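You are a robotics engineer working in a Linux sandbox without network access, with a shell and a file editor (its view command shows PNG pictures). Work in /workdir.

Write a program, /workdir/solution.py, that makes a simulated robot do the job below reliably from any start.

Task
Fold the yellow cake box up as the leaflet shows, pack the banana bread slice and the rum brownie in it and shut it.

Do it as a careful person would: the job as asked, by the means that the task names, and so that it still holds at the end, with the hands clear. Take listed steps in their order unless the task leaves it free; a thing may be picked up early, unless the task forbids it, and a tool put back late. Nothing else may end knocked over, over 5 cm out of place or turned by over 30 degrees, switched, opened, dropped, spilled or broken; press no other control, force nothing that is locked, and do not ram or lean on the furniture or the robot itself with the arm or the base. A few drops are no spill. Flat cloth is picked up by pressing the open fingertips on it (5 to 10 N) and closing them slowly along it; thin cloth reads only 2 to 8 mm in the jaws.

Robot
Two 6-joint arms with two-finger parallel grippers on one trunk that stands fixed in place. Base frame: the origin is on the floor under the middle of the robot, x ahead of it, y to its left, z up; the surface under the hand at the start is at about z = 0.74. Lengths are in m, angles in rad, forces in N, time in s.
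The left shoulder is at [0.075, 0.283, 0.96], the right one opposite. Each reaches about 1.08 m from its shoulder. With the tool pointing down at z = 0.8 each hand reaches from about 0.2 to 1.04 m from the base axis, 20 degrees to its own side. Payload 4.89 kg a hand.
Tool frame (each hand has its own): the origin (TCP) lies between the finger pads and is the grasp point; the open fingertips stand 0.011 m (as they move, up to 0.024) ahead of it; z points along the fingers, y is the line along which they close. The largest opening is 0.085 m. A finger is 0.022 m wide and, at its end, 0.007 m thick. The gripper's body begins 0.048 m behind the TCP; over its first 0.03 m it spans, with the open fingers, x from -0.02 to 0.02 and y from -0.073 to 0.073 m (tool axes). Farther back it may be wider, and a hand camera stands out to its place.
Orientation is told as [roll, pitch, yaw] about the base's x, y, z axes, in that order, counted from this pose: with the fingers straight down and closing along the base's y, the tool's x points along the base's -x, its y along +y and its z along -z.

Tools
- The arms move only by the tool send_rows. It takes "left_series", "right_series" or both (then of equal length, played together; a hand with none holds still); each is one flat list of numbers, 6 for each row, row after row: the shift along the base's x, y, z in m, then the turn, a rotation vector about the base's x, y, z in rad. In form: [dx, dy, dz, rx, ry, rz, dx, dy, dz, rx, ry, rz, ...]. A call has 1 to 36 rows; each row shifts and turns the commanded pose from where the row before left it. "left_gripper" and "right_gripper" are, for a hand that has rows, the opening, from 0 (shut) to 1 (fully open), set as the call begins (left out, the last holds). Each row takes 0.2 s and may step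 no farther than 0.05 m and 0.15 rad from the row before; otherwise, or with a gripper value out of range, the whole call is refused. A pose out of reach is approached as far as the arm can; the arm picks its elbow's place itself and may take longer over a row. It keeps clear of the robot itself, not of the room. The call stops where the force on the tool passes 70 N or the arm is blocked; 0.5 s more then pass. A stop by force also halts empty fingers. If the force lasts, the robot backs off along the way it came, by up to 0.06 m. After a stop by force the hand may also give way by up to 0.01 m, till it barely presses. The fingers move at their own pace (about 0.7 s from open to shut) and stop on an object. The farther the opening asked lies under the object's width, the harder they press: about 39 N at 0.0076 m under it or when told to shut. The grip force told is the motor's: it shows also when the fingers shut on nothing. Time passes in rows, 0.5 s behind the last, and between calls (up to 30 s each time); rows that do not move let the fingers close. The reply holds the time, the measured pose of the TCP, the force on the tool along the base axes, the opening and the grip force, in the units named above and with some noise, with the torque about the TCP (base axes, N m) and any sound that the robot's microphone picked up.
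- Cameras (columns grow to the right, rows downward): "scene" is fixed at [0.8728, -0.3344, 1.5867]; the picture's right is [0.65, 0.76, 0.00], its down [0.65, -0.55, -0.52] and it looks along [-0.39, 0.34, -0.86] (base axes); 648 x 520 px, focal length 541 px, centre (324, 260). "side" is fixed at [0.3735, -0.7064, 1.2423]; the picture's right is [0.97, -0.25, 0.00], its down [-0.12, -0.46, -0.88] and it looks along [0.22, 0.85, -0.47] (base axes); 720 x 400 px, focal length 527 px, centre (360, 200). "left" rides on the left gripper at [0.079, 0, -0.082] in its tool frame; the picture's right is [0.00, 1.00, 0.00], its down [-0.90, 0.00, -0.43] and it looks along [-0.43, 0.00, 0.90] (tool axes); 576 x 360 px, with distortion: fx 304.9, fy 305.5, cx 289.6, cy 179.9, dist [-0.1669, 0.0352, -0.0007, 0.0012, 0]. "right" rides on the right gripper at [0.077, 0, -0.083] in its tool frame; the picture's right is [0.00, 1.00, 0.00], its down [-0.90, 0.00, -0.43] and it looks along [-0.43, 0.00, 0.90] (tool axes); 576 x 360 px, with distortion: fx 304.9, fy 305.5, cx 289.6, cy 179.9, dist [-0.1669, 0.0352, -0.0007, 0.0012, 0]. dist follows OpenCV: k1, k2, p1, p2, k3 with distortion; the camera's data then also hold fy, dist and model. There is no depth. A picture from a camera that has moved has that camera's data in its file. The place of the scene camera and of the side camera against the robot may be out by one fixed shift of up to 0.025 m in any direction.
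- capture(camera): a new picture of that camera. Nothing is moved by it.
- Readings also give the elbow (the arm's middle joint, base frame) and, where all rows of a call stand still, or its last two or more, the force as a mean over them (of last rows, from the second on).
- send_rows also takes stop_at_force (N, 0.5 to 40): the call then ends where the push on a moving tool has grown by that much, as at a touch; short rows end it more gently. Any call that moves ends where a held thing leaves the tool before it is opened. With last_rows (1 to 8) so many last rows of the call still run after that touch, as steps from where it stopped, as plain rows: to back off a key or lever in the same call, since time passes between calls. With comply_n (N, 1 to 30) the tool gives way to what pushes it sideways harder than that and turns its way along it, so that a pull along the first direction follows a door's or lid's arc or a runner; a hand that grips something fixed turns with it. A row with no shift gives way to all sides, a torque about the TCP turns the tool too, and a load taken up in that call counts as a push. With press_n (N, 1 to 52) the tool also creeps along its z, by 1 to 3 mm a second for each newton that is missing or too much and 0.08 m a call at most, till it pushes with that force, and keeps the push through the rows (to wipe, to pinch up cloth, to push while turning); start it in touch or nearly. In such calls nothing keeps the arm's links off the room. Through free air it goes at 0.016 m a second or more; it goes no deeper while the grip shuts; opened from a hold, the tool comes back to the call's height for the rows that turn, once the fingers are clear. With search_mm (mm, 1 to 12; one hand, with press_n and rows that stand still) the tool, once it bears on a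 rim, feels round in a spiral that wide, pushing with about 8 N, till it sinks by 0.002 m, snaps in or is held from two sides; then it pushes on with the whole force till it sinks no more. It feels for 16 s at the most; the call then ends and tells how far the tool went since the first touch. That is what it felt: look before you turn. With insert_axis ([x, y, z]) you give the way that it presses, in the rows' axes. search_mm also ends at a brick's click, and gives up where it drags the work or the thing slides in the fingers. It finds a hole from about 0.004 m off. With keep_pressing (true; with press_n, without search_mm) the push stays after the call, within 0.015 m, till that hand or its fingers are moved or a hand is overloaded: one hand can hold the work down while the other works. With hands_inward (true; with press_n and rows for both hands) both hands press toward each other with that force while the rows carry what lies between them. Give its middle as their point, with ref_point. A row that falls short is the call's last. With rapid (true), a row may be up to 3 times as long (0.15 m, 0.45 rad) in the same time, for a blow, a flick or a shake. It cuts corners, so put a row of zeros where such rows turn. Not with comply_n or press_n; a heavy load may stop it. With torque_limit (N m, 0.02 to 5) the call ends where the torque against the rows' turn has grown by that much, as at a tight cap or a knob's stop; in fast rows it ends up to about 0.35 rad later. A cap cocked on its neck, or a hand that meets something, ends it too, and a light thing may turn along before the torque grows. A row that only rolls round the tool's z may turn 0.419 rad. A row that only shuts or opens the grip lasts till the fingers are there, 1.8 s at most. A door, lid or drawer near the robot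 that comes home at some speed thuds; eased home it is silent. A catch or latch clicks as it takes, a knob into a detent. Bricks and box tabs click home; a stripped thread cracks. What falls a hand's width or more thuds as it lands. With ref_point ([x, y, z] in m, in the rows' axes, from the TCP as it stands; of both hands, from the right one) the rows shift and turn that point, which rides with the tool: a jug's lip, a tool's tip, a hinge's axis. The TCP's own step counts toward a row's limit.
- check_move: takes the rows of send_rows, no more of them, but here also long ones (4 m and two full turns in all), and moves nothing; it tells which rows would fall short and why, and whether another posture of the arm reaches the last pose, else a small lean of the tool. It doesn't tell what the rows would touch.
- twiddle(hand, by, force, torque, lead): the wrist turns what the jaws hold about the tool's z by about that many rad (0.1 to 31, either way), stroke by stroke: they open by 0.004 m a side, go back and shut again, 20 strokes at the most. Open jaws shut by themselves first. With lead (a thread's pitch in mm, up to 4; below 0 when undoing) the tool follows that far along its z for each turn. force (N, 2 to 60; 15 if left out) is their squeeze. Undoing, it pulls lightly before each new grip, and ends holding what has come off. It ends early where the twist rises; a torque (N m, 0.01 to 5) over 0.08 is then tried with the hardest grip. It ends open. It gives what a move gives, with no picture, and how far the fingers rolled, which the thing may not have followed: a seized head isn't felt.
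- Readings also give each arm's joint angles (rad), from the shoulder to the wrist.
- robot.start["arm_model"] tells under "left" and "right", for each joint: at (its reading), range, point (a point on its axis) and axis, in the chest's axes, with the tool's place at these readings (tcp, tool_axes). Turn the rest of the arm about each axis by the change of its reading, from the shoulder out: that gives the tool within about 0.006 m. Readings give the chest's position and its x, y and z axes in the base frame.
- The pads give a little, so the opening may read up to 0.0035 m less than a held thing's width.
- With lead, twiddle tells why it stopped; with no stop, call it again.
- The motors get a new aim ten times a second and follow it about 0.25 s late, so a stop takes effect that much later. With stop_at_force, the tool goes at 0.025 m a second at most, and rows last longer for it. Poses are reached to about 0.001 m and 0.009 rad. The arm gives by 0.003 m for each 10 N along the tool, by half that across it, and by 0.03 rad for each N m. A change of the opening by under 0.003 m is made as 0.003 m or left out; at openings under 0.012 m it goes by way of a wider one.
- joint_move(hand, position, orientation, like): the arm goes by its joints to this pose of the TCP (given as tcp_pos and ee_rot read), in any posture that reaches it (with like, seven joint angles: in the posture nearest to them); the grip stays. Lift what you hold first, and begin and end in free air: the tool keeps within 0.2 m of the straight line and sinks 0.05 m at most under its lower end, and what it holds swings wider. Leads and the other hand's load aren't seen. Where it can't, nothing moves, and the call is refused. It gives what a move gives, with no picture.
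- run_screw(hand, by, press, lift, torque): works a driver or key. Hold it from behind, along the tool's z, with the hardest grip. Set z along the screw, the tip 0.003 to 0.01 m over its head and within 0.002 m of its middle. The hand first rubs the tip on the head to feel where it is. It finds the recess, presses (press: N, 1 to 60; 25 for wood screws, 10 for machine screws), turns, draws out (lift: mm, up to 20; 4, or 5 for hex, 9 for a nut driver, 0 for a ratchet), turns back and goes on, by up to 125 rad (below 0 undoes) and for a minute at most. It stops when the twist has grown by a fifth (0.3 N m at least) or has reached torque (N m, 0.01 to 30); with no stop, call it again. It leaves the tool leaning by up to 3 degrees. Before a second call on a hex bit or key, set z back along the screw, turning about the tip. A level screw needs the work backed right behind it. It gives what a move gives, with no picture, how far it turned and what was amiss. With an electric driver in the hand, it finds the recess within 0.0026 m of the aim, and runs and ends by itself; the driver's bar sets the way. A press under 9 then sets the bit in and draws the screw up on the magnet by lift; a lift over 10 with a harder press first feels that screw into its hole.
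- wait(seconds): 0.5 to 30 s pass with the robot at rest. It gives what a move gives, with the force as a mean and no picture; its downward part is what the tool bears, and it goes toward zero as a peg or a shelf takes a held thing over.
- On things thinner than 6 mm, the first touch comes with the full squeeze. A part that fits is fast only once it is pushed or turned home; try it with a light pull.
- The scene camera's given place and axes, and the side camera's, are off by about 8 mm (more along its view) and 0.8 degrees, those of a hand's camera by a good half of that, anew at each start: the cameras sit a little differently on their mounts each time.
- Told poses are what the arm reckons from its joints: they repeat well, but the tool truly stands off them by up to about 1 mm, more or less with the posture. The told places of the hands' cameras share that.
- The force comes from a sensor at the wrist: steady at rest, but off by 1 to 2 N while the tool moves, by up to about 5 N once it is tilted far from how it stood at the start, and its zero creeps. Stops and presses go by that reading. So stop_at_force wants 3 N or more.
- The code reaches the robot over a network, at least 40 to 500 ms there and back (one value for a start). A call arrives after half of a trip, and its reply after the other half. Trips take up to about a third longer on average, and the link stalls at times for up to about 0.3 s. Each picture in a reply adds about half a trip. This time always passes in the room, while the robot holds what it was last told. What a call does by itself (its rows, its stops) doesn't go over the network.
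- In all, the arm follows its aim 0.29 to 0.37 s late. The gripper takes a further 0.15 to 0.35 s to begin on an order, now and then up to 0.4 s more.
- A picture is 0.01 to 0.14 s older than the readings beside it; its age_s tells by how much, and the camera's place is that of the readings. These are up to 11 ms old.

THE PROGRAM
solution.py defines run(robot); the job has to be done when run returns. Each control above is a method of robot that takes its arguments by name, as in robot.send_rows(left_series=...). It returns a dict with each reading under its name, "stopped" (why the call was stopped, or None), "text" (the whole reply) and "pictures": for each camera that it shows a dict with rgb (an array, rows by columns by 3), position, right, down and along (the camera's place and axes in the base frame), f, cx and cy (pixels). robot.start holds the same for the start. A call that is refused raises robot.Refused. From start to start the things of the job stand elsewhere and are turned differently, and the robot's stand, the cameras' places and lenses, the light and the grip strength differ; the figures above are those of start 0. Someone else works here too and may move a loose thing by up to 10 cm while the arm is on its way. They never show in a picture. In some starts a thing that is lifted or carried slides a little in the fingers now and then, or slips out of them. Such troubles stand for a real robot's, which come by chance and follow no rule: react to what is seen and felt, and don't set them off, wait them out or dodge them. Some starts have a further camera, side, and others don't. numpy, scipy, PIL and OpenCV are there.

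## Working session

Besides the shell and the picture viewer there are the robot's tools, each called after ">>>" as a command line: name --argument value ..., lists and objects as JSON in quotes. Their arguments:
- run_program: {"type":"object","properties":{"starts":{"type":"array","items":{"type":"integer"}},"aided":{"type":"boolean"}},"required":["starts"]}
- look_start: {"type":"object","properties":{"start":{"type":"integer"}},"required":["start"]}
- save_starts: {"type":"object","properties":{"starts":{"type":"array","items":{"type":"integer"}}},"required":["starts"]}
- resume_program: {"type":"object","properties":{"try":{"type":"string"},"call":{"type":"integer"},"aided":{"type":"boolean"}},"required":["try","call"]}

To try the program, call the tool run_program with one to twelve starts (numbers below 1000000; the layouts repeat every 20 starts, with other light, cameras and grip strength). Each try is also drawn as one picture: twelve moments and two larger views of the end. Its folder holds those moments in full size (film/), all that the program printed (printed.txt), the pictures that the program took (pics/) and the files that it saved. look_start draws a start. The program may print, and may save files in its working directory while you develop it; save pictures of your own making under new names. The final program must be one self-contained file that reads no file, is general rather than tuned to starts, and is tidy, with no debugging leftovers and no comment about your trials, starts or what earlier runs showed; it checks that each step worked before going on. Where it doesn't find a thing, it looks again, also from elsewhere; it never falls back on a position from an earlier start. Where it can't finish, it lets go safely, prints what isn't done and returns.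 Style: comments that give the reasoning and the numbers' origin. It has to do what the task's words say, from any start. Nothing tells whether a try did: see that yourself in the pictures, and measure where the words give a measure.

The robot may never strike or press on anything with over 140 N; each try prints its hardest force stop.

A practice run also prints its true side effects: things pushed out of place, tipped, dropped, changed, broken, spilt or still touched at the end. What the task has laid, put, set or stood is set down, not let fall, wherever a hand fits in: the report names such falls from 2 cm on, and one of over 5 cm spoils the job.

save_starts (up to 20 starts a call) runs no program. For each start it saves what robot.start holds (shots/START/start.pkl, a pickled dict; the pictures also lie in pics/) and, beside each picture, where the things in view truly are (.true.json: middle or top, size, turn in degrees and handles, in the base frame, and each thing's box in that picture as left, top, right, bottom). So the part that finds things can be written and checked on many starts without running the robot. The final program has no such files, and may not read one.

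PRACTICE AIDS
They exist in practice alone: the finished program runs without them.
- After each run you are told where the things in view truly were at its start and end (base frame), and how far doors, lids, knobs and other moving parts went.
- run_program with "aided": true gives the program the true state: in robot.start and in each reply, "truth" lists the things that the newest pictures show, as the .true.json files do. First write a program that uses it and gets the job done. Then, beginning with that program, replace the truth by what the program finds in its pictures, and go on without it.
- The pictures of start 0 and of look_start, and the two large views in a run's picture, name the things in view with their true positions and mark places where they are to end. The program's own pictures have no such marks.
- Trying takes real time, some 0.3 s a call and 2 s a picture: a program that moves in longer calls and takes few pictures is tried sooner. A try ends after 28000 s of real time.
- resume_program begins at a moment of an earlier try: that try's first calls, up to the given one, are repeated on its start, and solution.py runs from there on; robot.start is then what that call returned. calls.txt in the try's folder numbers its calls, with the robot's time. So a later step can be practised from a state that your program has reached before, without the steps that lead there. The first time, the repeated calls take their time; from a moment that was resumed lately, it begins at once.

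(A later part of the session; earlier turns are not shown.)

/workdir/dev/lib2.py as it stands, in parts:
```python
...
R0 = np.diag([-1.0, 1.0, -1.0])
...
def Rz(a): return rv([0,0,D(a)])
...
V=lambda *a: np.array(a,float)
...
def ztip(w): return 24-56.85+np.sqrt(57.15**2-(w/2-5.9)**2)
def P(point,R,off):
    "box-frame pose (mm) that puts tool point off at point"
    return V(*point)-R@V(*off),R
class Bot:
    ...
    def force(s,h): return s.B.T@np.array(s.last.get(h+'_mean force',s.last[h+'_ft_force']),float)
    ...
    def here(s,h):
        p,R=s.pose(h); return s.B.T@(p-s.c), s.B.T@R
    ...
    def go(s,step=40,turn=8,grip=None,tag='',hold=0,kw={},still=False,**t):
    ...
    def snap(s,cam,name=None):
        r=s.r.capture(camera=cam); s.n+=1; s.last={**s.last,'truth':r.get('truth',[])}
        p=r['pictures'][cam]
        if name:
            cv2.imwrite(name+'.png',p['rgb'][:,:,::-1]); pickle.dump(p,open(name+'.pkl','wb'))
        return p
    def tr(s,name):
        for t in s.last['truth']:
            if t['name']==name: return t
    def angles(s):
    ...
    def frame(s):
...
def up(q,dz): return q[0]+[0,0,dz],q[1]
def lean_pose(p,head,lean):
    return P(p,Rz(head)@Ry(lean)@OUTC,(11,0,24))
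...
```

```bash
cd /workdir && for n in 7 12 16 17 19 20 22 25 26 27 28 29; do echo "#### e$n"; cat dev/e$n.py; done; cat dev/ik.py
```

```text
#### e7
def run(robot):
    b=Bot(robot); b.snap('side'); b.snap('scene'); b.frame(); b.snap('side')
    S=Scoop(90,(0,86.5,0),45.5,lead=-1)
    free(b,'right'); free(b,'left')
    b.go(left=up(S.near(0),120),right=up(lean_pose((0,-15,3),-90,20),120),grip={'right':0,'left':50})
    hold(b,'right',0,-15,20)
    t=scoop(b,'left',S)
    A=lambda:print('   set',b.tr('yellow cake box left side')['now'])
    b.go(left=S.arc(t,130),hold=1,tag='arc')
    back=lambda:(b.go(left=S.arc(55,130)[::-2]+[S.at(55)],hold=2),A())
    fw=lambda:b.go(left=S.arc(55,130)[::-2][::-1],hold=1,tag='fw')
    back()
    for w in (30,30):
        fw(); robot.wait(seconds=w); back()
    for k in range(4):
        fw(); back()
    b.snap('side','side')
#### e12
def run(robot):
    b=Bot(robot); b.snap('scene'); b.snap('side'); b.frame()
    free(b,'left',60)
    ear(b,'left',-1,128); ear(b,'left',1,156,10)
    free(b,'right')
    b.go(right=P((0,-150,130),Rz(-90)@OUTC,(0,0,24)),left=up(lean_pose((15,40,3),90,22),120))
    hold(b,'left',15,40,22)
    ear(b,'right',1,156,10); ear(b,'right',-1,128)
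    b.snap('side'); b.frame()
    S=Scoop(180,(-71.5,0,0),93.5,w=30)
    b.go(right=up(S.near(0),110),grip={'right':30})
    t=scoop(b,'right',S,over=3)
    for e in (30,60):
        b.go(right=S.arc(t,e),hold=2,tag=f'arc{e}'); t=e
    roll(b)
    b.snap('side','side2')
#### e16
def run(robot):
    b=Bot(robot); b.snap('side'); b.frame()
    S=Scoop(180,(-71.5,0,0),93.5,w=30); S.start()
    b.go(right=[S.at(t) for t in np.linspace(95,36,9)[1:]],hold=1)
    q=b.here('right'); b.go(right=[(q[0]+[-25,0,0],q[1]),(q[0]+[-30,0,70],q[1])])
    free(b,'left',20)
    q=lean_pose((30,12,3),90,25)
    b.go(left=up(q,10)); b.go(left=up(q,-1),step=4)
    b.go(left=up(q,-1),hold=6,tag='hold',kw=dict(press_n=25,keep_pressing=True,insert_axis=[0,0,-1]),still=True)
    b.go(right=[fork(45,45,70)],grip={'right':50})
    b.go(right=[fork(45,45)],step=15,hold=2)
    b.go(right=[fork(45,45)],grip={'right':5},hold=6,tag='shut')
    b.fa=(45,45)
    for f,a in ((30,85),(18,105),(14,115),(14,122)):
        f0,a0=b.fa; b.fa=(f,a)
        b.go(right=[fork(f0+(f-f0)*k,a0+(a-a0)*k) for k in (0.25,0.5,0.75,1)],hold=2,tag=f'f{f} a{a}')
    b.snap('side','s1')
    b.go(right=[fork(14+(42-14)*k,122+(92-122)*k) for k in np.linspace(0,1,7)[1:]],hold=2,tag='back')
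    b.go(right=[fork(42,92)],grip={'right':45},hold=4,tag='open')
    b.go(right=[fork(42,92,55)],hold=1,tag='out')
    w=45
    I=lambda f,wt,iw,g,d=34: Yp(onIW(f,wt,iw,d),g,w,-1)
    q=I(30,0,45,45)
    b.go(right=[up(q,40),q],hold=1,tag='behind')
    for f,wt,iw,g in ((45,0,50,45),(58,2,56,45),(70,4,62,43),(80,6,68,40),(88,8,72,35),(89,12,88,22),(89,25,90,8)):
        b.go(right=I(f,wt,iw,g),step=5,turn=4,hold=2,tag=f'{f},{wt},{iw}')
        if np.linalg.norm(b.force('right'))>35: break
    b.snap('side','s2')
#### e17
def run(robot):
    b=Bot(robot); b.snap('side'); b.frame()
    w=45
    I=lambda f,wt,iw,g,d=34: Yp(onIW(f,wt,iw,d),g,w,-1)
    b.cmd['right']=b.W(I(89,25,90,8))
    for f,wt,iw,g in ((89,33,90,3),(89,42,90,0),(89,50,90,0),(89,60,90,0)):
        b.go(right=I(f,wt,iw,g),step=5,turn=4,hold=2,tag=f'{f},{wt},{iw}')
        if np.linalg.norm(b.force('right'))>45: break
    b.snap('side','s1')
    for w,z in ((30,20),(20,16),(10,14),(0,14)):
        b.go(right=Yp((-73+max(w,9.6)/2,z),0,w),step=3,grip={'right':w},hold=4,tag=f'w{w}')
        if np.linalg.norm(b.force('right'))>45: break
    b.snap('side','s2')
    print(b.last['text'][-300:])
    b.go(right=Yp((-68,14),0,25),grip={'right':25},hold=4,tag='open')
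    b.go(right=Yp((-68,90),0,25),hold=2,tag='out')
    b.snap('side','s3')
#### e19
def run(robot):
    b=Bot(robot); b.snap('side'); b.frame()
    b.go(right=Yp((-66,14),0,14),step=3,grip={'right':14},hold=4,tag='w14')
    free(b,'left',75)
    q=lean_pose((-68,62,54),90,38)
    b.go(left=[up(q,30),up(q,6)],tag='above')
    b.snap('side','s1')
    b.go(left=up(q,-2),step=3,hold=2,tag='touch')
    for F in (25,38,50):
        b.go(left=up(q,-1),hold=7,tag=f'press{F}',kw=dict(press_n=F,keep_pressing=True,insert_axis=[0,0,-1]),still=True)
    b.go(right=Yp((-68.2,14),0,10),grip={'right':0},hold=4,tag='w0')
    b.snap('side','s2')
    b.go(right=Yp((-68,14),0,25),grip={'right':25},hold=4,tag='open')
    free(b,'left',60)
    b.go(right=Yp((-68,90),0,25),hold=2,tag='out')
    b.snap('side','s3')
#### e20
def run(robot):
    b=Bot(robot); b.snap('side'); b.frame()
    for h,o in (('right','left'),('left','right')):
        sg=SG[h]; S=Scoop(90*sg,(195,82*sg,0),38,w=30,lead=-sg)
        b.go(**{h:up(S.near(0),130),o:up(lean_pose((185,-30*sg,3),-90*sg,22),130)},grip={h:0,o:0})
        hold(b,o,185,-30*sg,22)
        flatten(b,h,S)
        free(b,o,110)
    S=Scoop(0,(249.6,-30,0),36.4,w=30,flip=True)
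    b.go(right=up(S.near(0),130),left=up(lean_pose((180,40,3),90,18),130),grip={'right':30})
    hold(b,'left',180,40,18)
    t=scoop(b,'right',S)
    b.go(right=S.arc(t,100),hold=1,tag='arc')
    b.go(right=S.arc(35,100)[::-2],hold=1,tag='back')
    b.go(right=up(b.here('right'),80)); free(b,'left',110)
    b.snap('side','s3'); b.snap('scene','s4')
#### e22
def run(robot):
    b=Bot(robot); b.snap('side'); b.frame()
    S=Scoop(0,(249.6,-30,0),36.4,w=30,flip=True)
    t=scoop(b,'right',S)
    b.go(right=S.arc(t,100,amax=3),hold=1,tag='arc')
    b.go(right=S.arc(35,100,amax=3)[::-2],hold=1,tag='back')
    q=b.here('right'); b.go(right=(q[0]+[15,0,0],q[1]),grip={'right':0}); free(b,'left',110)
    b.go(left=up(lean_pose((-10,12,3),90,25),120)); hold(b,'left',-10,12,25)
    S=Scoop(0,(71.7,-30,0),192,w=0,flip=True); S.start(); S.roll=0
    b.go(right=S.arc(9,75,amax=5)[::2],hold=1,tag='raise')
    b.go(right=S.arc(30,75,amax=5)[::-3],hold=1,tag='back')
    b.go(right=[Bp(25,0,do=25,al=5)]+[Bp(a,a/9,al=5) for a in np.linspace(25,90,10)],hold=2,tag='bw')
    b.snap('side','s1')
    b.go(right=[Bp(a,0,al=5) for a in np.linspace(85,38,6)],hold=1,tag='back')
    free(b,'left',110)
    R=Ry(-25)@Rz(90)@Ry(20)@OUTC; q=P((-68,78,48),R,(11,3,24))
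    b.go(left=[up(q,70),up(q,10)]); b.go(left=up(q,-1),step=4)
    b.go(left=up(q,-1),hold=6,tag='hold',kw=dict(press_n=25,keep_pressing=True,insert_axis=[0,0,-1]),still=True)
    b.go(right=[Bp(a,a/18,al=5) for a in np.linspace(40,90,8)],hold=1,tag='bw')
    for ld in (20,35,50,62):
        b.go(right=Bp(90,ld,100 if ld>20 else 122),step=12,hold=2,tag=f'lid{ld}')
    b.snap('side','s2'); b.snap('scene','s3')
#### e25
def run(robot):
    b=Bot(robot); b.snap('side'); b.frame(); w=56; Y=-15
    q=b.here('right'); b.go(right=(q[0]+[25,0,-15],q[1]))
    free(b,'left',110)
    R=Ry(-12)@R0@Rz(0); q=P((-73,10,48.2),R,(-6,0,24))
    b.go(left=[up(q,70),up(q,10)]); b.go(left=up(q,-1),step=4)
    b.go(left=up(q,-1),hold=6,tag='hold',kw=dict(press_n=40,keep_pressing=True,insert_axis=[0,0,-1]),still=True)
    S=Scoop(0,(71.7,-30,0),192,w=0,flip=True); S.start(); S.roll=0
    b.go(right=S.arc(24,75,amax=5)[::2],hold=1,tag='raise')
    b.go(right=S.arc(30,75,amax=5)[::-3],hold=1,tag='back')
    b.go(right=[Bp(25,0,do=25,al=5)]+[Bp(a,a/9,al=5) for a in np.linspace(25,90,10)],hold=2,tag='bw')
    b.go(right=[Bp(90,30,al=5),Bp(90,50,110,al=5)],hold=25,tag='ld')
    b.go(right=[Bp(a,0.4*a,al=5) for a in np.linspace(90,40,6)]+[up(Bp(40,16,al=5,do=15),60)],hold=1,tag='back')
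    free(b,'left',60)
    R=Ry(-25)@Rz(90)@Ry(20)@OUTC; q=P((-69,78,48),R,(11,3,24))
    b.go(left=[up(q,70),up(q,10)]); b.go(left=up(q,-1),step=4)
    b.go(left=up(q,-1),hold=6,tag='hold',kw=dict(press_n=25,keep_pressing=True,insert_axis=[0,0,-1]),still=True)
    q=cage1(45,25,-10,w,Y,do=15)
    b.go(right=[up(q,60),q],grip={'right':w},tag='over')
    b.go(right=[cage1(a,0.42*a+6,-10,w,Y) for a in np.linspace(45,90,8)],hold=1,tag='bw')
    b.go(right=[cage1(90,48,-10,w,Y),cage1(90,56,-10,w,Y,118)],step=10,hold=1,tag='ld')
    b.snap('side','s1')
    for ld,fl,r in ((58,42,32),(60,60,29),(64,80,28),(68,104,28),(73,106,26),(78,102,20)):
        b.go(right=cage2(ld,fl,r,w,Y),step=4,turn=4,hold=2,tag=f'{ld},{fl}')
    b.snap('side','s2')
    for ld in (83,88,92):
        p=onlid(90,ld,80); b.go(right=Yp(p,np.degrees(np.arcsin((p[1]-54)/w)),w,-1,Y),step=3,turn=3,hold=2,tag=f'lid{ld}')
    b.go(right=up(b.here('right'),60),step=5,hold=2,tag='off')
    b.last={**b.last,**robot.wait(seconds=5)}; b.snap('side','s3'); print(b.angles())
#### e26
def run(robot):
    b=Bot(robot); b.snap('side'); b.frame()
    S=Scoop(0,(249.6,-30,0),36.4,w=30,flip=True)
    q=b.here('right'); b.go(right=(q[0]+[8,0,0],q[1]),grip={'right':0},hold=3)
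    R=Ry(-3)@OUTC
    def q(t,do=0,r=30):
        c,s=cs(t); p,Q=P(S.O+V(r*c+1.5*s+do,0,1.5+r*s-1.5*c),R,(-11,0,24)); return p,Q@Rz(180)
    b.go(right=[q(35,8)]+[q(t) for t in np.linspace(40,172,18)],step=6,hold=2,tag='flat')
    b.last={**b.last,**robot.wait(seconds=10)}; b.n+=1
    b.go(right=[q(t) for t in np.linspace(172,85,6)[1:]]+[q(80,15)],hold=1,step=20,tag='rel')
    free(b,'left',110)
    b.go(left=up(lean_pose((-30,12,3),90,25),120)); hold(b,'left',-30,12,25)
    S=Scoop(0,(71.7,-30,0),179.4,w=30,flip=True)
    b.go(right=S.near(8),grip={'right':30}); b.go(right=S.near(-2),step=3,hold=3,tag='table'); S.z=b.here('right')[0][2]-S.near(0)[0][2]
    st=S.start()
    b.go(right=st[:4],hold=2,tag='push'); b.go(right=st[4:9],hold=2,tag='lift'); b.go(right=st[9:],hold=2,tag='swap')
    b.go(right=S.arc(1.6,10,amax=8),hold=1,tag='arc')
    b.go(right=S.arc(10,30,amax=8)[::2],hold=1,tag='arc')
    b.go(right=S.arc(30,60,amax=8)[::2],hold=1,tag='arc')
    b.snap('side','s1')
#### e27
def run(robot):
    b=Bot(robot); b.snap('side'); b.frame()
    S=Scoop(0,(71.7,-30,0),179.4,w=30,flip=True); S.start(); S.roll=0
    b.go(right=S.arc(14,60,amax=8)[::-3],hold=1,tag='back')
    free(b,'left',110)
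    R=Ry(-12)@R0@Rz(0); q=P((-73,10,48.2),R,(-6,0,24))
    b.go(left=[up(q,70),up(q,10)]); b.go(left=up(q,-1),step=4)
    b.go(left=up(q,-1),hold=6,tag='hold',kw=dict(press_n=40,keep_pressing=True,insert_axis=[0,0,-1]),still=True)
    b.go(right=S.arc(14,60,amax=8)[::3],hold=1,tag='arc')
    b.go(right=Bp(50,13,al=5),grip={'right':0},hold=3,tag='shut')
    b.go(right=[Bp(a,13+(a-50)/3,al=5) for a in np.linspace(50,90,8)],hold=1,tag='bw')
    for bw,ld in ((90,35),(90,50),(89,62),(87,70),(86,76),(86,80),(87,84),(89,87),(90,90),(90,92)):
        b.go(right=Bp(bw,ld,110 if ld<55 else 95,al=5 if ld<55 else 15),step=12 if ld<65 else 3,hold=2,tag=f'lid{bw},{ld}')
        if ld==80: b.snap('side','s1')
    b.snap('side','s2')
    b.go(right=up(b.here('right'),50),step=4,hold=2,tag='off')
    b.last={**b.last,**robot.wait(seconds=5)}; b.snap('side','s3'); print(b.angles())
#### e28
def run(robot):
    b=Bot(robot); b.snap('side'); b.frame()
    b.go(right=Bp(86,70,100,al=0,Y=-25),grip={'right':0},hold=3)
    for bw,ld in ((86,80),(88,84),(90,87),(90,90),(90,92)):
        b.go(right=Bp(bw,ld,100,al=0,Y=-25),step=3,hold=2,tag=f'lid{bw},{ld}')
    b.go(right=up(b.here('right'),60),step=4,hold=2,tag='off')
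    b.last={**b.last,**robot.wait(seconds=10)}; b.snap('side','s2'); print(b.angles())
    free(b,'left',150); free(b,'right',150)
    b.last={**b.last,**robot.wait(seconds=30)}; b.snap('side','s3'); b.seen={}; print(b.angles())
#### e29
def run(robot):
    b=Bot(robot); b.snap('scene'); b.frame(); c,B=b.c.copy(),b.B.copy()
    def eye(p,head,lean): return P(p,Rz(head)@Ry(lean)@OUTC,(78,0,-82))
    def base(): b.c=V(0,0,740); b.B=np.eye(3)
    def box(): b.c=c; b.B=B
    base(); park={h:eye((450,260*SG[h],400),90*SG[h],0) for h in H}
    b.go(left=park['left'],right=park['right'],hold=1,grip={'left':85,'right':85})
    b.snap('left','sv_left'); b.snap('right','sv_right')
    for h,o in (('right','left'),('left','right')):
        sg=SG[h]; base(); b.go(**{o:eye((450,-430*sg,400),-90*sg,0)}); box()
        for k,q in enumerate((eye((40,190*sg,300),90*sg,12),eye((-70,30*sg,330),180,0),eye((60,-90*sg,340),-100*sg,-5))):
            b.go(**{h:q},hold=1); b.snap(h,f'cal_{h}{k}')
            e=np.linalg.norm(b.here(h)[0]-q[0])
            if e>2: print('short',h,k,e)
        base(); b.go(**{h:eye((450,260*sg,400),180,0)}); b.go(**{h:park[h]})
    pickle.dump((c,B),open('true.pkl','wb'))
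    if c[0]>400: return
    b.go(left=eye((450,430,400),90,0))
    for x,ya in ((400,0),(400,20),(430,0),(430,20),(460,0)):
        b.c=V(x,-20,740); b.B=Rz(ya)
        S=Scoop(180,(-71.5,0,0),93.5,w=30); S.start()
        I=lambda f,wt,iw,g,d=34: Yp(onIW(f,wt,iw,d),g,45,-1)
        Q=[up(S.near(0),110),S.near(0),S.at(20),S.at(45),S.at(90),up(S.at(90),60),fork(60,60,60),fork(45,45,60),fork(45,45),fork(14,122),I(30,0,45,45),I(89,60,90,0)]
        p,R=b.pose('right'); rows=[]
        for q in Q:
            q,Qm=b.W(q); rows+=list((q-p)/1000)+list(Rot.from_matrix(Qm@R.T).as_rotvec()); p,R=q,Qm
        print(x,ya,robot.check_move(right_series=[float(v) for v in rows])['text'][:420])
import numpy as np, pickle
from scipy.spatial.transform import Rotation as Rot
S=pickle.load(open('/workdir/shots/7/start.pkl','rb'))
class Arm:
    def __init__(s,h):
        m=S['arm_model'][h]; k=[0,1,3,4,5,6]
        s.q0=np.array(m['at'])[k]; s.rg=np.array(m['range'])[k]; s.pt=np.array(m['point'])[k]*1000+[0,0,960]; s.ax=np.array(m['axis'])[k]
        s.ax/=np.linalg.norm(s.ax,axis=1)[:,None]
        s.tcp=np.array(m['tcp'])*1000+[0,0,960]; s.R=Rot.from_matrix(np.array(m['tool_axes']).T).as_matrix(); s.q=s.q0.copy()
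    def fk(s,q):
        R=np.eye(3); t=np.zeros(3); P=[];A=[]
        for i in range(6):
            P.append(R@s.pt[i]+t); A.append(R@s.ax[i])
            Q=Rot.from_rotvec(A[-1]*(q[i]-s.q0[i])).as_matrix(); R=Q@R; t=Q@(t-P[-1])+P[-1]
        return R@s.tcp+t,R@s.R,np.array(P),np.array(A)
    def ik(s,p,R):
        q=s.q.copy()
        for it in range(60):
            t,Q,P,A=s.fk(q); e=np.r_[p-t,200*Rot.from_matrix(R@Q.T).as_rotvec()]
            if np.linalg.norm(e)<0.05: break
            J=np.r_[np.cross(A,t-P).T,200*A.T]; d=np.linalg.solve(J.T@J+4*np.eye(6),J.T@e)
            q=np.clip(q+d/max(1,np.abs(d).max()/0.3),s.rg[:,0],s.rg[:,1])
        s.q=q; return q,np.linalg.norm(e)
```

View /workdir/start0/pics/000_scene.png

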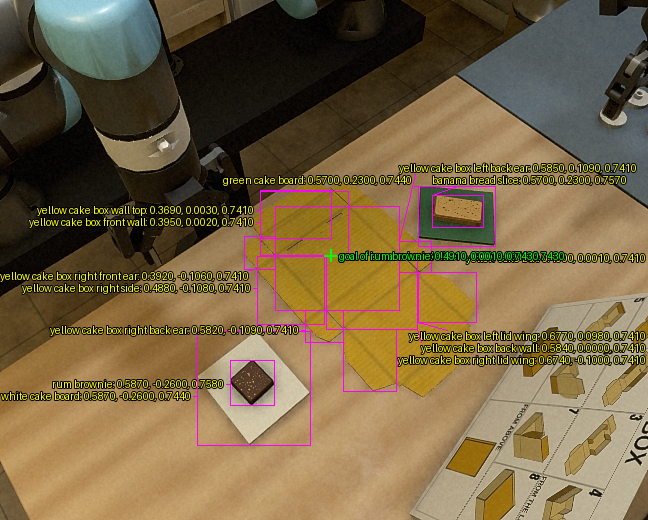

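```bash
cd /workdir && ls v | head -80; cat lay2.py; cat rect.py; ls runs/046_start1 runs/045_start7; python3 -c "
import pickle
L=pickle.load(open('dev/layouts.pkl','rb'))
print(type(L)); k=list(L)[0]; print(k if not isinstance(k,dict) else k); print(L[k] if not isinstance(L,list) else '')" | cut -c1-1500
```

```text
a.png
b.png
blank.png
c.png
leaf0.png
scenes0.png
scenes12.png
scenes18.png
scenes6.png
scenesB.png
import json,pickle,numpy as np,cv2
from rect import project
OUT=np.array([(-168,0),(-165,82),(-117,83.5),(-117,88),(-126,89),(-126,120),(-104,130.5),(-68,132),(68,132),(97,130.5),(119,120),(119,89),(122,82),(160,120),(230,120),(243,82),(250,76),(286,66),(286,0)])/1000
OUT=np.r_[OUT,OUT[::-1]*[1,-1]]
W=np.full((4*330,5*380,3),255,np.uint8); L={}
for i in range(20):
    T={}
    for c in ['scene','right','left','side']:
        for t in json.load(open(f'shots/{i}/pics/000_{c}.true.json'))['things']: T[t['name']]=t
    L[i]=T
    b=T['yellow cake box']; c=np.array(b['centre'][:2]); a=np.radians(b['yaw']+90)
    R=lambda a:np.array([[np.cos(a),-np.sin(a)],[np.sin(a),np.cos(a)]])
    s=pickle.load(open(f'shots/{i}/start.pkl','rb')); p=s['pictures']['scene']
    v,u=np.mgrid[0:330,0:380]; X=np.stack([1.05-v/380,0.5-u/380,0*u+0.74],-1).reshape(-1,3)
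    uv=np.array(project(p,X)); uv=uv if uv.shape[1]==2 else uv.T
    im=cv2.remap(p['rgb'][:,:,::-1],uv[:,0].reshape(330,380).astype('f4'),uv[:,1].reshape(330,380).astype('f4'),1)
    px=lambda P:np.round(np.c_[(0.5-P[:,1])*380,(1.05-P[:,0])*380]).astype(np.int32)
    cv2.polylines(im,[px(OUT@R(a).T+c)],True,(255,0,0),1); s=f'{i:2d} box {c[0]*1000:.0f},{c[1]*1000:.0f},{np.degrees(a):.0f}'
    for n in ['white cake board','green cake board','banana bread slice','rum brownie','box leaflet']:
        if n not in T: continue
        t=T[n]; q=np.array([(1,1),(1,-1),(-1,-1),(-1,1)])*np.array(t['size'][:2])/2
        P=(q@R(np.radians(t['yaw'])).T+t['centre'][:2])
        cv2.polylines(im,[px(P)],True,(0,0,255),1)
        s+=f" {n[:5]} {t['centre'][0]*1000:.0f},{t['centre'][1]*1000:.0f},{t['yaw']:.0f}"
    print(s); cv2.putText(im,str(i),(5,20),0,0.7,(0,255,255))
    for x in (0.3,0.4,0.5): cv2.line(im,*[tuple(q) for q in px(np.array([[x,0.02],[x,-0.02]]))],(255,255,255))
    W[(i//5)*330:(i//5+1)*330,(i%5)*380:(i%5+1)*380]=im
print(T['box leaflet'],T['banana bread slice'],T['rum brownie'],sep='\n'); print(sorted({n for T in L.values() for n in T if 'cake box' not in n}))
pickle.dump(L,open('dev/layouts.pkl','wb'))
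cv2.imwrite('v/a.png',W)
import numpy as np, cv2, pickle
def project(p,P):
    d=np.asarray(P,float)-p['position']
    z=d@p['along']; x=d@p['right']/z; y=d@p['down']/z
    if 'dist' in p:
        k1,k2,p1,p2,k3=p['dist']; r2=x*x+y*y; g=1+k1*r2+k2*r2*r2+k3*r2**3
        x,y=x*g+2*p1*x*y+p2*(r2+2*x*x), y*g+p1*(r2+2*y*y)+2*p2*x*y
    return np.stack([p['f']*x+p['cx'],p.get('fy',p['f'])*y+p['cy']],-1)
def rect(p,c,a,xr,yr,res,z):
    u=np.arange(xr[0],xr[1],res); v=np.arange(yr[1],yr[0],-res)
    U,V=np.meshgrid(u,v)
    P=np.stack([c[0]+U*np.cos(a)-V*np.sin(a),c[1]+U*np.sin(a)+V*np.cos(a),np.full(U.shape,z)],-1)
    m=project(p,P).astype(np.float32)
    return cv2.remap(p['rgb'],m[...,0]-0.5,m[...,1]-0.5,cv2.INTER_CUBIC)
if __name__=='__main__':
    res=0.00025; xr=(-0.18,0.30); yr=(-0.145,0.145)
    ims=[rect(pickle.load(open(f'runs/002_start1/blank{k}.pkl','rb')),[0.363,-0.058],np.radians(10.6),xr,yr,res,0.743) for k in range(4)]
    X=lambda x:int(round((x-xr[0])/res)); Y=lambda y:int(round((yr[1]-y)/res))
    im=ims[1].copy(); im[:,X(-0.045):]=ims[2][:,X(-0.045):]; im[:,X(0.085):]=ims[3][:,X(0.085):]; im[:,X(0.215):]=ims[0][:,X(0.215):]
    im=np.clip(im*1.4,0,255).astype(np.uint8)
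    for x in np.arange(-0.18,0.3,0.02):
        for y in np.arange(-0.14,0.15,0.02): cv2.circle(im,(X(x),Y(y)),1,(0,0,255),-1)
        cv2.putText(im,f'{x*1000:.0f}',(X(x)-10,12),0,0.45,(0,0,255))
    for y in np.arange(-0.14,0.15,0.02): cv2.putText(im,f'{y*1000:.0f}',(2,Y(y)),0,0.45,(0,0,255))
    cv2.imwrite('v/a.png',im[:,:,::-1])
runs/045_start7:
calls.txt
film
film.png
pics
printed.txt
s2.pkl
s2.png
s3.pkl
s3.png
solution.py

runs/046_start1:
cal_left0.pkl
cal_left0.png
cal_left1.pkl
cal_left1.png
cal_left2.pkl
cal_left2.png
cal_right0.pkl
cal_right0.png
cal_right1.pkl
cal_right1.png
cal_right2.pkl
cal_right2.png
calls.txt
film
film.png
pics
printed.txt
solution.py
sv_left.pkl
sv_left.png
sv_right.pkl
sv_right.png
true.pkl
<class 'dict'>
0
{'yellow cake box': {'name': 'yellow cake box', 'centre': [0.49, 0.001, 0.741], 'size': [0.173, 0.143, 0.003], 'yaw': -91.0, 'tilt': 0, 'foot_top_z': [0.74, 0.743], 'box': [265, 222, 369, 294]}, 'banana bread slice': {'name': 'banana bread slice', 'centre': [0.57, 0.23, 0.757], 'size': [0.09, 0.05, 0.018], 'yaw': 39.0, 'tilt': 0, 'foot_top_z': [0.748, 0.766], 'box': [308, 167, 354, 195]}, 'yellow cake box inside': {'name': 'yellow cake box inside', 'top': [0.491, 0.001, 0.743], 'size': [0.146, 0.106], 'yaw': -91.0}, 'rum brownie': {'name': 'rum brownie', 'centre': [0.587, -0.26, 0.758], 'size': [0.052, 0.05, 0.02], 'yaw': -175.0, 'tilt': 0, 'foot_top_z': [0.748, 0.768], 'box': [400, 325, 453, 370]}, 'white cake board': {'name': 'white cake board', 'centre': [0.587, -0.26, 0.744], 'size': [0.14, 0.12, 0.008], 'yaw': -179.0, 'tilt': 0, 'foot_top_z': [0.74, 0.748], 'box': [360, 313, 498, 400]}, 'yellow cake box right side': {'name': 'yellow cake box right side', 'centre': [0.488, -0.108, 0.741], 'moves': 'turns', 'axis': [-1.0, 0.01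, 0.0], 'pivot': [0.489, -0.085, 0.741], 'now': 0.0, 'shut_open': [90.0, 0.0], 'box': [277, 279, 375, 313]}, 'green cake board': {'name': 'green cake board', 'centre': [0.57, 0.23, 0.744], 'size': [0.14, 0.12, 0.008], 'yaw': 43.0, 'tilt': 0, 'foot_top_z': [0.74, 0.748], 'box': [287, 166, 374, 210]}, 'yellow cake box right back ear': {'name': 'yellow cake box right back ear', 'centre': [0.582, -0.109, 0.741], 'handles': [[0.601, -0.105, 0.741]], 'moves
```

```bash
cd /workdir && python3 lay2.py | cut -c1-260
```

```text
 0 box 490,1,-1 white 587,-260,-179 green 570,230,43 banan 570,230,39 rum b 587,-260,-175
 1 box 363,-58,11 white 474,-294,80 green 443,198,-129 banan 443,198,-133 rum b 474,-294,84 box l 813,-50,-89
 2 box 420,-32,17 white 485,-294,60 green 386,297,-111 banan 386,297,-115 rum b 485,-294,64 box l 872,120,-91
 3 box 436,-39,4 white 518,-256,-131 green 490,304,-21 banan 490,304,-25 rum b 518,-256,-127
 4 box 399,-69,26 white 489,-308,144 green 388,195,-32 banan 388,195,-36 rum b 489,-308,148 box l 840,-109,-88
 5 box 410,37,-9 white 480,-285,-80 green 447,265,-43 banan 447,265,-47 rum b 480,-285,-76 box l 818,-71,-99
 6 box 455,-12,30 white 548,-329,-133 green 548,301,138 banan 548,301,134 rum b 548,-329,-129
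 7 box 560,-7,3 white 610,-298,117 green 641,279,-104 banan 641,279,-108 rum b 610,-298,121
 8 box 412,11,-6 white 411,-217,-32 green 355,377,25 banan 355,377,21 rum b 411,-217,-28
 9 box 436,-30,18 white 401,-313,74 green 461,229,176 banan 461,229,172 rum b 401,-313,78
10 box 425,-71,-22 white 430,-374,-159 green 423,202,158 banan 423,202,154 rum b 430,-374,-155
11 box 448,-8,18 white 502,-269,-90 green 543,313,158 banan 543,313,154 rum b 502,-269,-86
12 box 463,42,-14 white 441,-196,69 green 430,373,125 banan 430,373,121 rum b 441,-196,73 box l 879,33,-87
13 box 496,-35,32 white 509,-275,-87 green 504,252,38 banan 504,252,34 rum b 509,-275,-83 box l 857,-88,-102
14 box 466,15,3 white 429,-200,165 green 500,301,-43 banan 500,301,-47 rum b 429,-200,169
15 box 468,-77,5 white 472,-294,-71 green 511,200,177 banan 511,200,173 rum b 472,-294,-67 box l 866,-41,-74
16 box 430,12,5 white 452,-209,-11 green 487,240,-11 banan 487,240,-15 rum b 452,-209,-7 box l 815,40,-81
17 box 566,-9,35 white 537,-263,144 green 579,281,130 banan 579,281,126 rum b 537,-263,148
18 box 624,-26,32 white 579,-311,-62 green 702,317,70 banan 702,317,66 rum b 579,-311,-58
19 box 413,-134,-17 white 413,-377,-16 green 401,175,-178 banan 401,175,178 rum b 413,-377,-12 box l 819,-30,-81
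{'name': 'box leaflet', 'centre': [0.819, -0.03, 0.873], 'size': [0.42, 0.193, 0.265], 'yaw': -81.0, 'tilt': 0, 'foot_top_z': [0.74, 1.005], 'box': [386, 127, 552, 263]}
{'name': 'banana bread slice', 'centre': [0.401, 0.175, 0.757], 'size': [0.09, 0.05, 0.018], 'yaw': 178.0, 'tilt': 0, 'foot_top_z': [0.748, 0.766], 'box': [267, 220, 304, 233]}
{'name': 'rum brownie', 'centre': [0.413, -0.377, 0.758], 'size': [0.052, 0.05, 0.02], 'yaw': -12.0, 'tilt': 0, 'foot_top_z': [0.748, 0.768], 'box': [360, 289, 394, 311]}
['banana bread slice', 'bar towel', 'box leaflet', 'green cake board', 'green pop stick', 'red pop stick', 'rum brownie', 'white cake board']
```

View /workdir/v/leaf0.png

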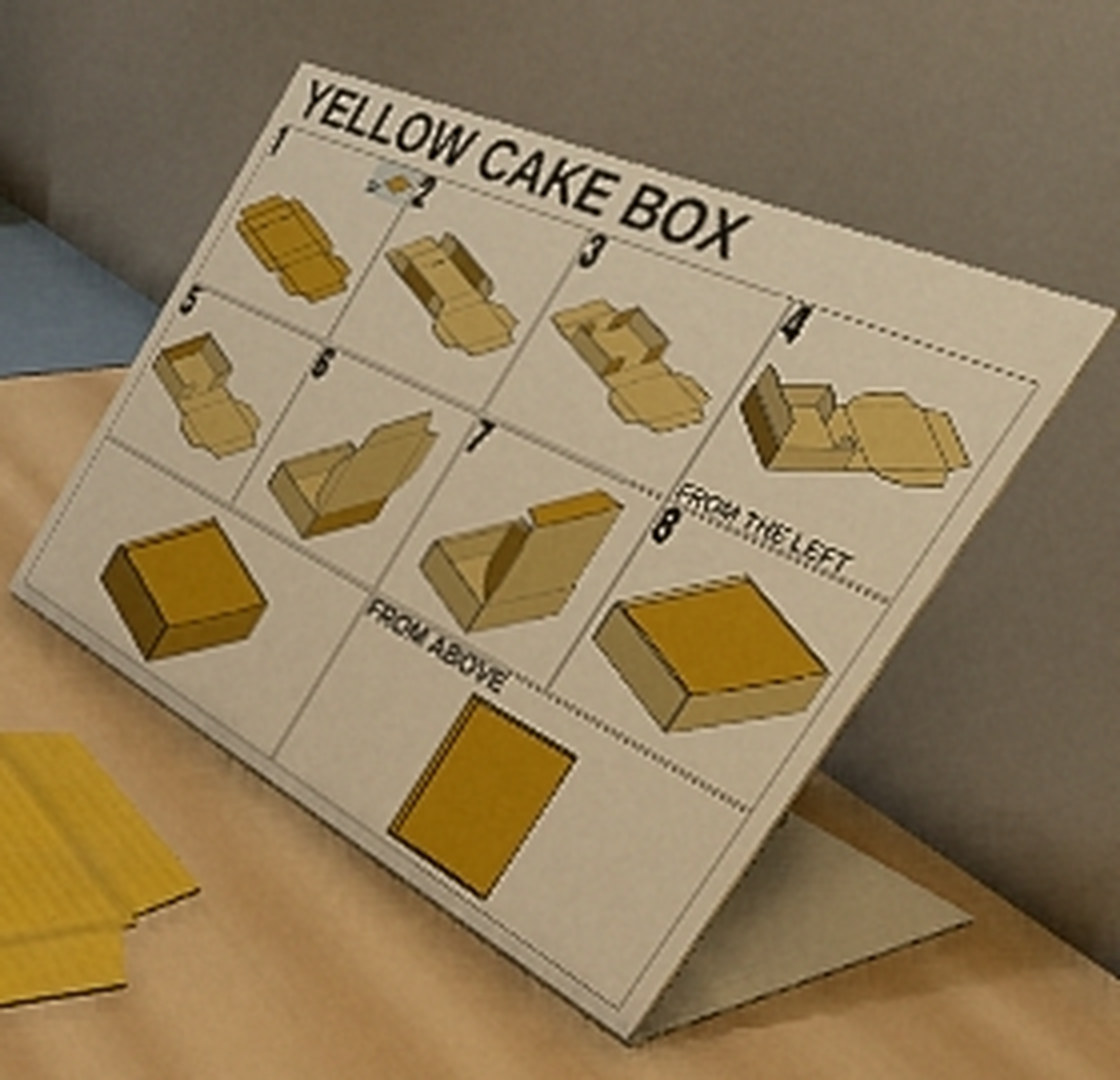

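View /workdir/v/a.png

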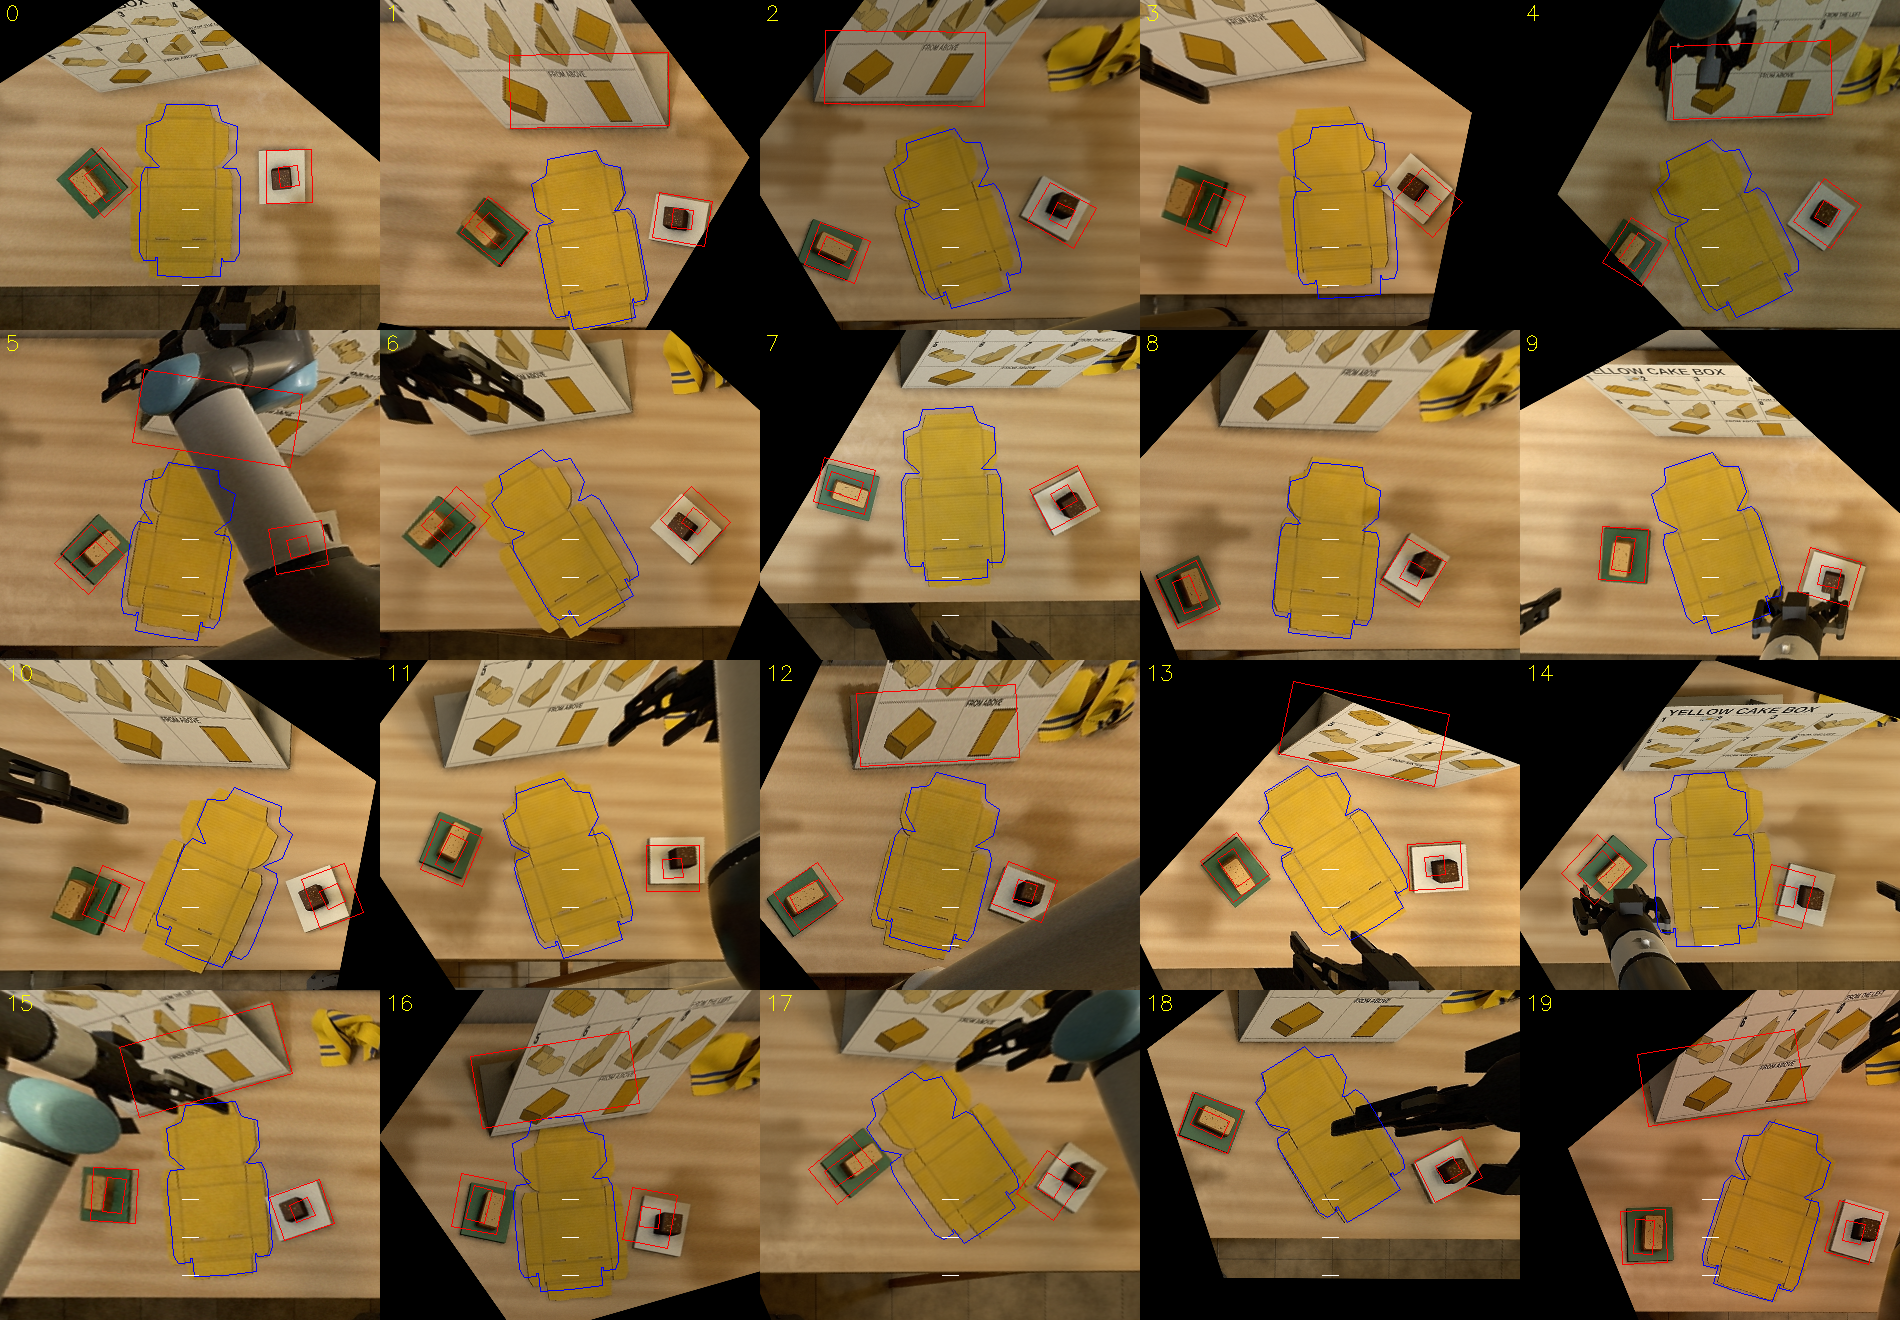

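```bash
cd /workdir && cat mont.py; cat dev/t_cal.py; python3 mont.py v/b.png 4 0.8 runs/046_start16/sv_left.png runs/046_start16/sv_right.png runs/046_start18/sv_left.png runs/046_start18/sv_right.png runs/046_start16/cal_left0.png runs/046_start16/cal_left1.png runs/046_start16/cal_left2.png runs/046_start16/cal_right0.png runs/046_start1/sv_left.png runs/046_start1/sv_right.png runs/046_start13/sv_left.png runs/046_start13/sv_right.png
```

```text
import sys
from PIL import Image, ImageDraw
out,cols,scale=sys.argv[1],int(sys.argv[2]),float(sys.argv[3])
ims=[Image.open(f).convert('RGB') for f in sys.argv[4:]]
ims=[im.resize((int(im.width*scale),int(im.height*scale)),Image.LANCZOS) for im in ims]
w=max(i.width for i in ims);h=max(i.height for i in ims)
W=Image.new('RGB',(w*cols,h*((len(ims)+cols-1)//cols)))
for j,(im,f) in enumerate(zip(ims,sys.argv[4:])):
    ImageDraw.Draw(im).text((3,3),'/'.join(f.split('/')[-2:]),fill=(0,255,255))
    W.paste(im,((j%cols)*w,(j//cols)*h))
W.save(out)
import sys,pickle,time
exec(''.join(open(f'/workdir/src/{n}.py').read() for n in ('a_base','b_model','c_view')))
np.set_printoptions(precision=2,suppress=True,linewidth=170)
res={}
for k in (1,13,16,18):
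    d=f'runs/046_start{k}/'; c,B=pickle.load(open(d+'true.pkl','rb')); tp=vec(c[0],c[1],np.degrees(np.arctan2(B[1,0],B[0,0])))
    M={h:np.zeros(6) for h in HANDS}
    V=[View(pickle.load(open(d+n+'.pkl','rb')),M[h]) for h in HANDS for n in (f'sv_{h}',f'cal_{h}0',f'cal_{h}1',f'cal_{h}2')]
    t=time.time(); p,sh=fit_box(V,tp+(4,-4,1),{},list(PANELS),(14,8,4,3),list(M.values()))
    print(k,p-tp,round(sh,2),M['left'],M['right'],round(time.time()-t,1))
    print('   ',*[(fit_box([v],p,{},list(PANELS),(3,))[0]-p).round(1) for v in V])
    for v in V:
        P,px,n,_=card_edges(v,p,{},list(PANELS),4)
        e=np.sum((px-v.project(on_table(p,P)))*n,1)
        J=np.stack([np.sum((v.project(on_table(p,P+dd))-v.project(on_table(p,P)))*n,1) for dd in ((1,0,0),(0,1,0))],1)
        for q,ee,j in zip(P,e,J): res.setdefault((round(q[0]),round(abs(q[1]))),[]).append(ee/np.linalg.norm(j))
o=sorted((k,np.median(v)) for k,v in res.items() if len(v)>8)
print(' '.join(f'{k[0]},{k[1]}:{m:.1f}' for k,m in o[::2]))
```

View /workdir/v/b.png

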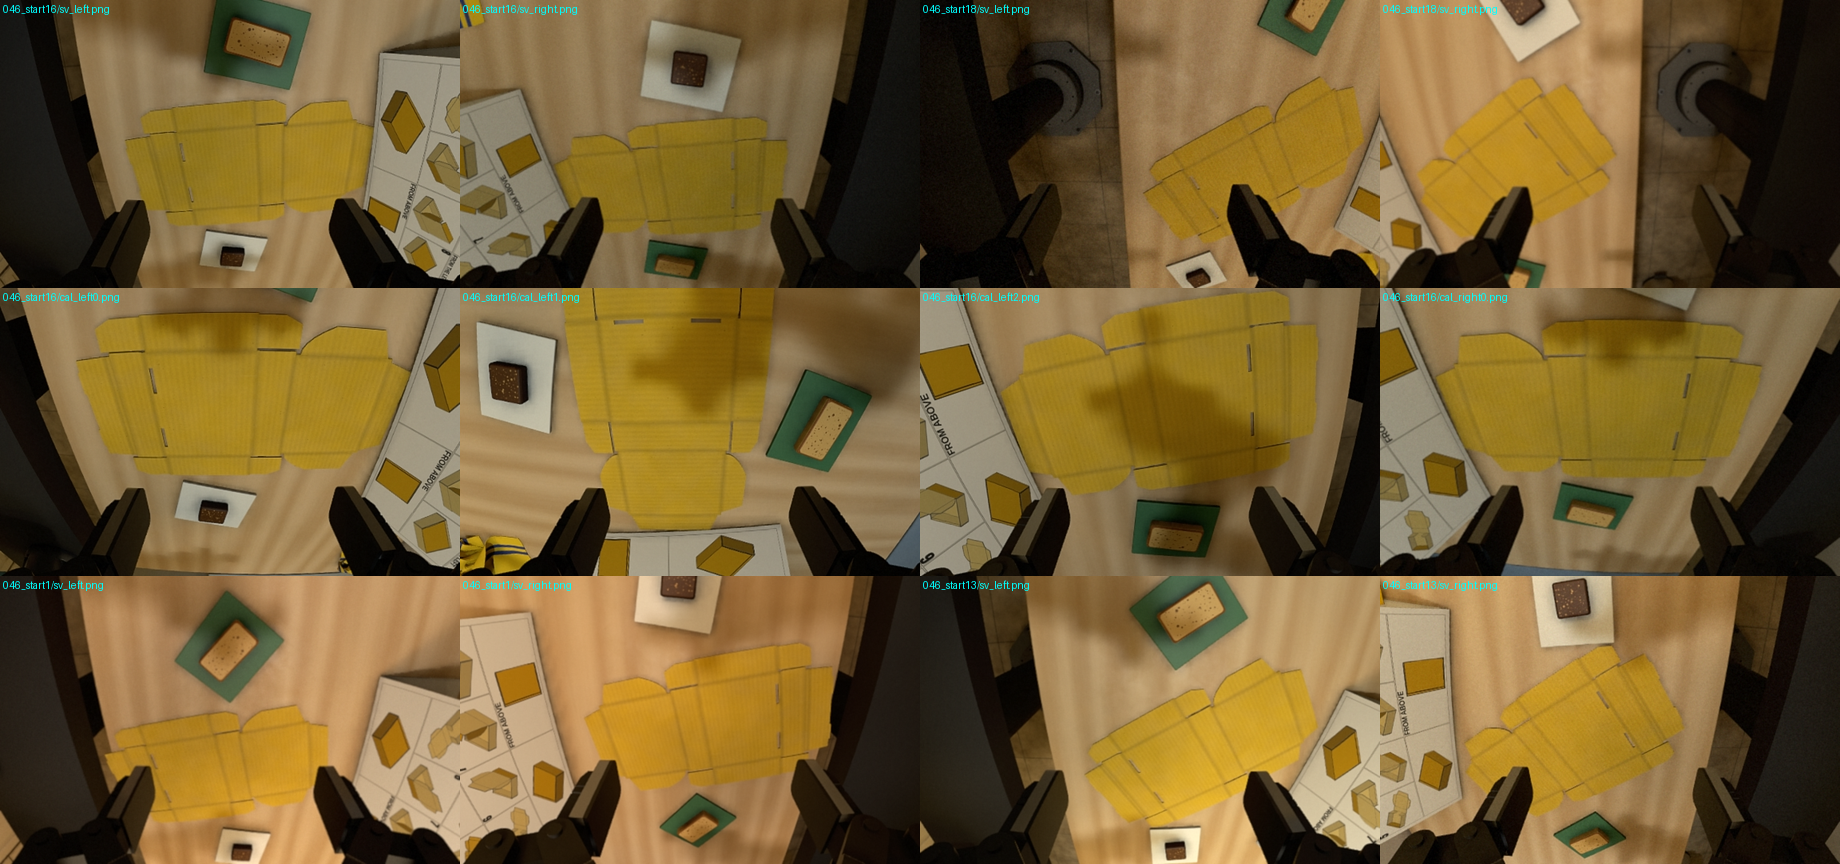

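```bash
cd /workdir && cat > dev/e30.py <<'EOF'
def run(robot):
    b=Bot(robot); b.snap('scene'); b.frame(); c,B,a=b.c.copy(),b.B.copy(),b.a
    T={n:b.tr(n) for n in ('rum brownie','banana bread slice')}
    for h,n,W in (('right','rum brownie',50),('left','banana bread slice',50)):
        t=T[n]; ya=(t['yaw']+90)%180-90
        b.c=V(t['centre'][0]*1000,t['centre'][1]*1000,740); b.B=Rz(ya)
        q=P((0,0,10.5),R0,(0,0,ztip(50)))
        b.go(**{h:[up(q,150),up(q,40)]},grip={h:66}); b.snap(h,'above_'+h)
        b.go(**{h:q},step=10,hold=1)
        for w in (52,51,50,49,48,47):
            b.go(**{h:q},grip={h:w},hold=4,still=True)
            L=b.last; o=f"{n[:5]} w={w} op={L[h+'_opening']*1000:.1f} grip={L[h+'_grip_force']:.1f} F={b.force(h)}"
            g=L[h+'_grip_force']
            b.go(**{h:up(q,8)},step=4,hold=3); b.snap(h); print(o,'lifted',round(b.tr(n)['centre'][2]-t['centre'][2],4),f"op={b.last[h+'_opening']*1000:.1f} grip={b.last[h+'_grip_force']:.1f}",b.force(h))
            b.go(**{h:q},step=4,hold=2); b.go(**{h:q},grip={h:60},hold=3,still=True)
            if g>9: break
        b.go(**{h:up(q,200)})
    b.c,b.B=c,B
    q=P((30,0,3),R0,(0,0,ztip(70)))
    b.go(left=up(lean_pose((0,300,3),90,0),300))
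    b.go(right=[up(q,100),up(q,8)],grip={'right':70}); b.go(right=up(q,-3),step=3,hold=3,tag='press')
    p,R=b.cmd['right']; p,R=b.B.T@(p-b.c),b.B.T@R
    b.go(right=(Rz(10)@p+[-60,20,0],Rz(10)@R),step=8,turn=2,hold=2,tag='drag')
    b.go(right=up(b.here('right'),100),hold=1,tag='off'); b.snap('scene','sc'); print(b.angles())
EOF
cat dev/lib2.py dev/e30.py > solution.py
```

```text
(no output)
```

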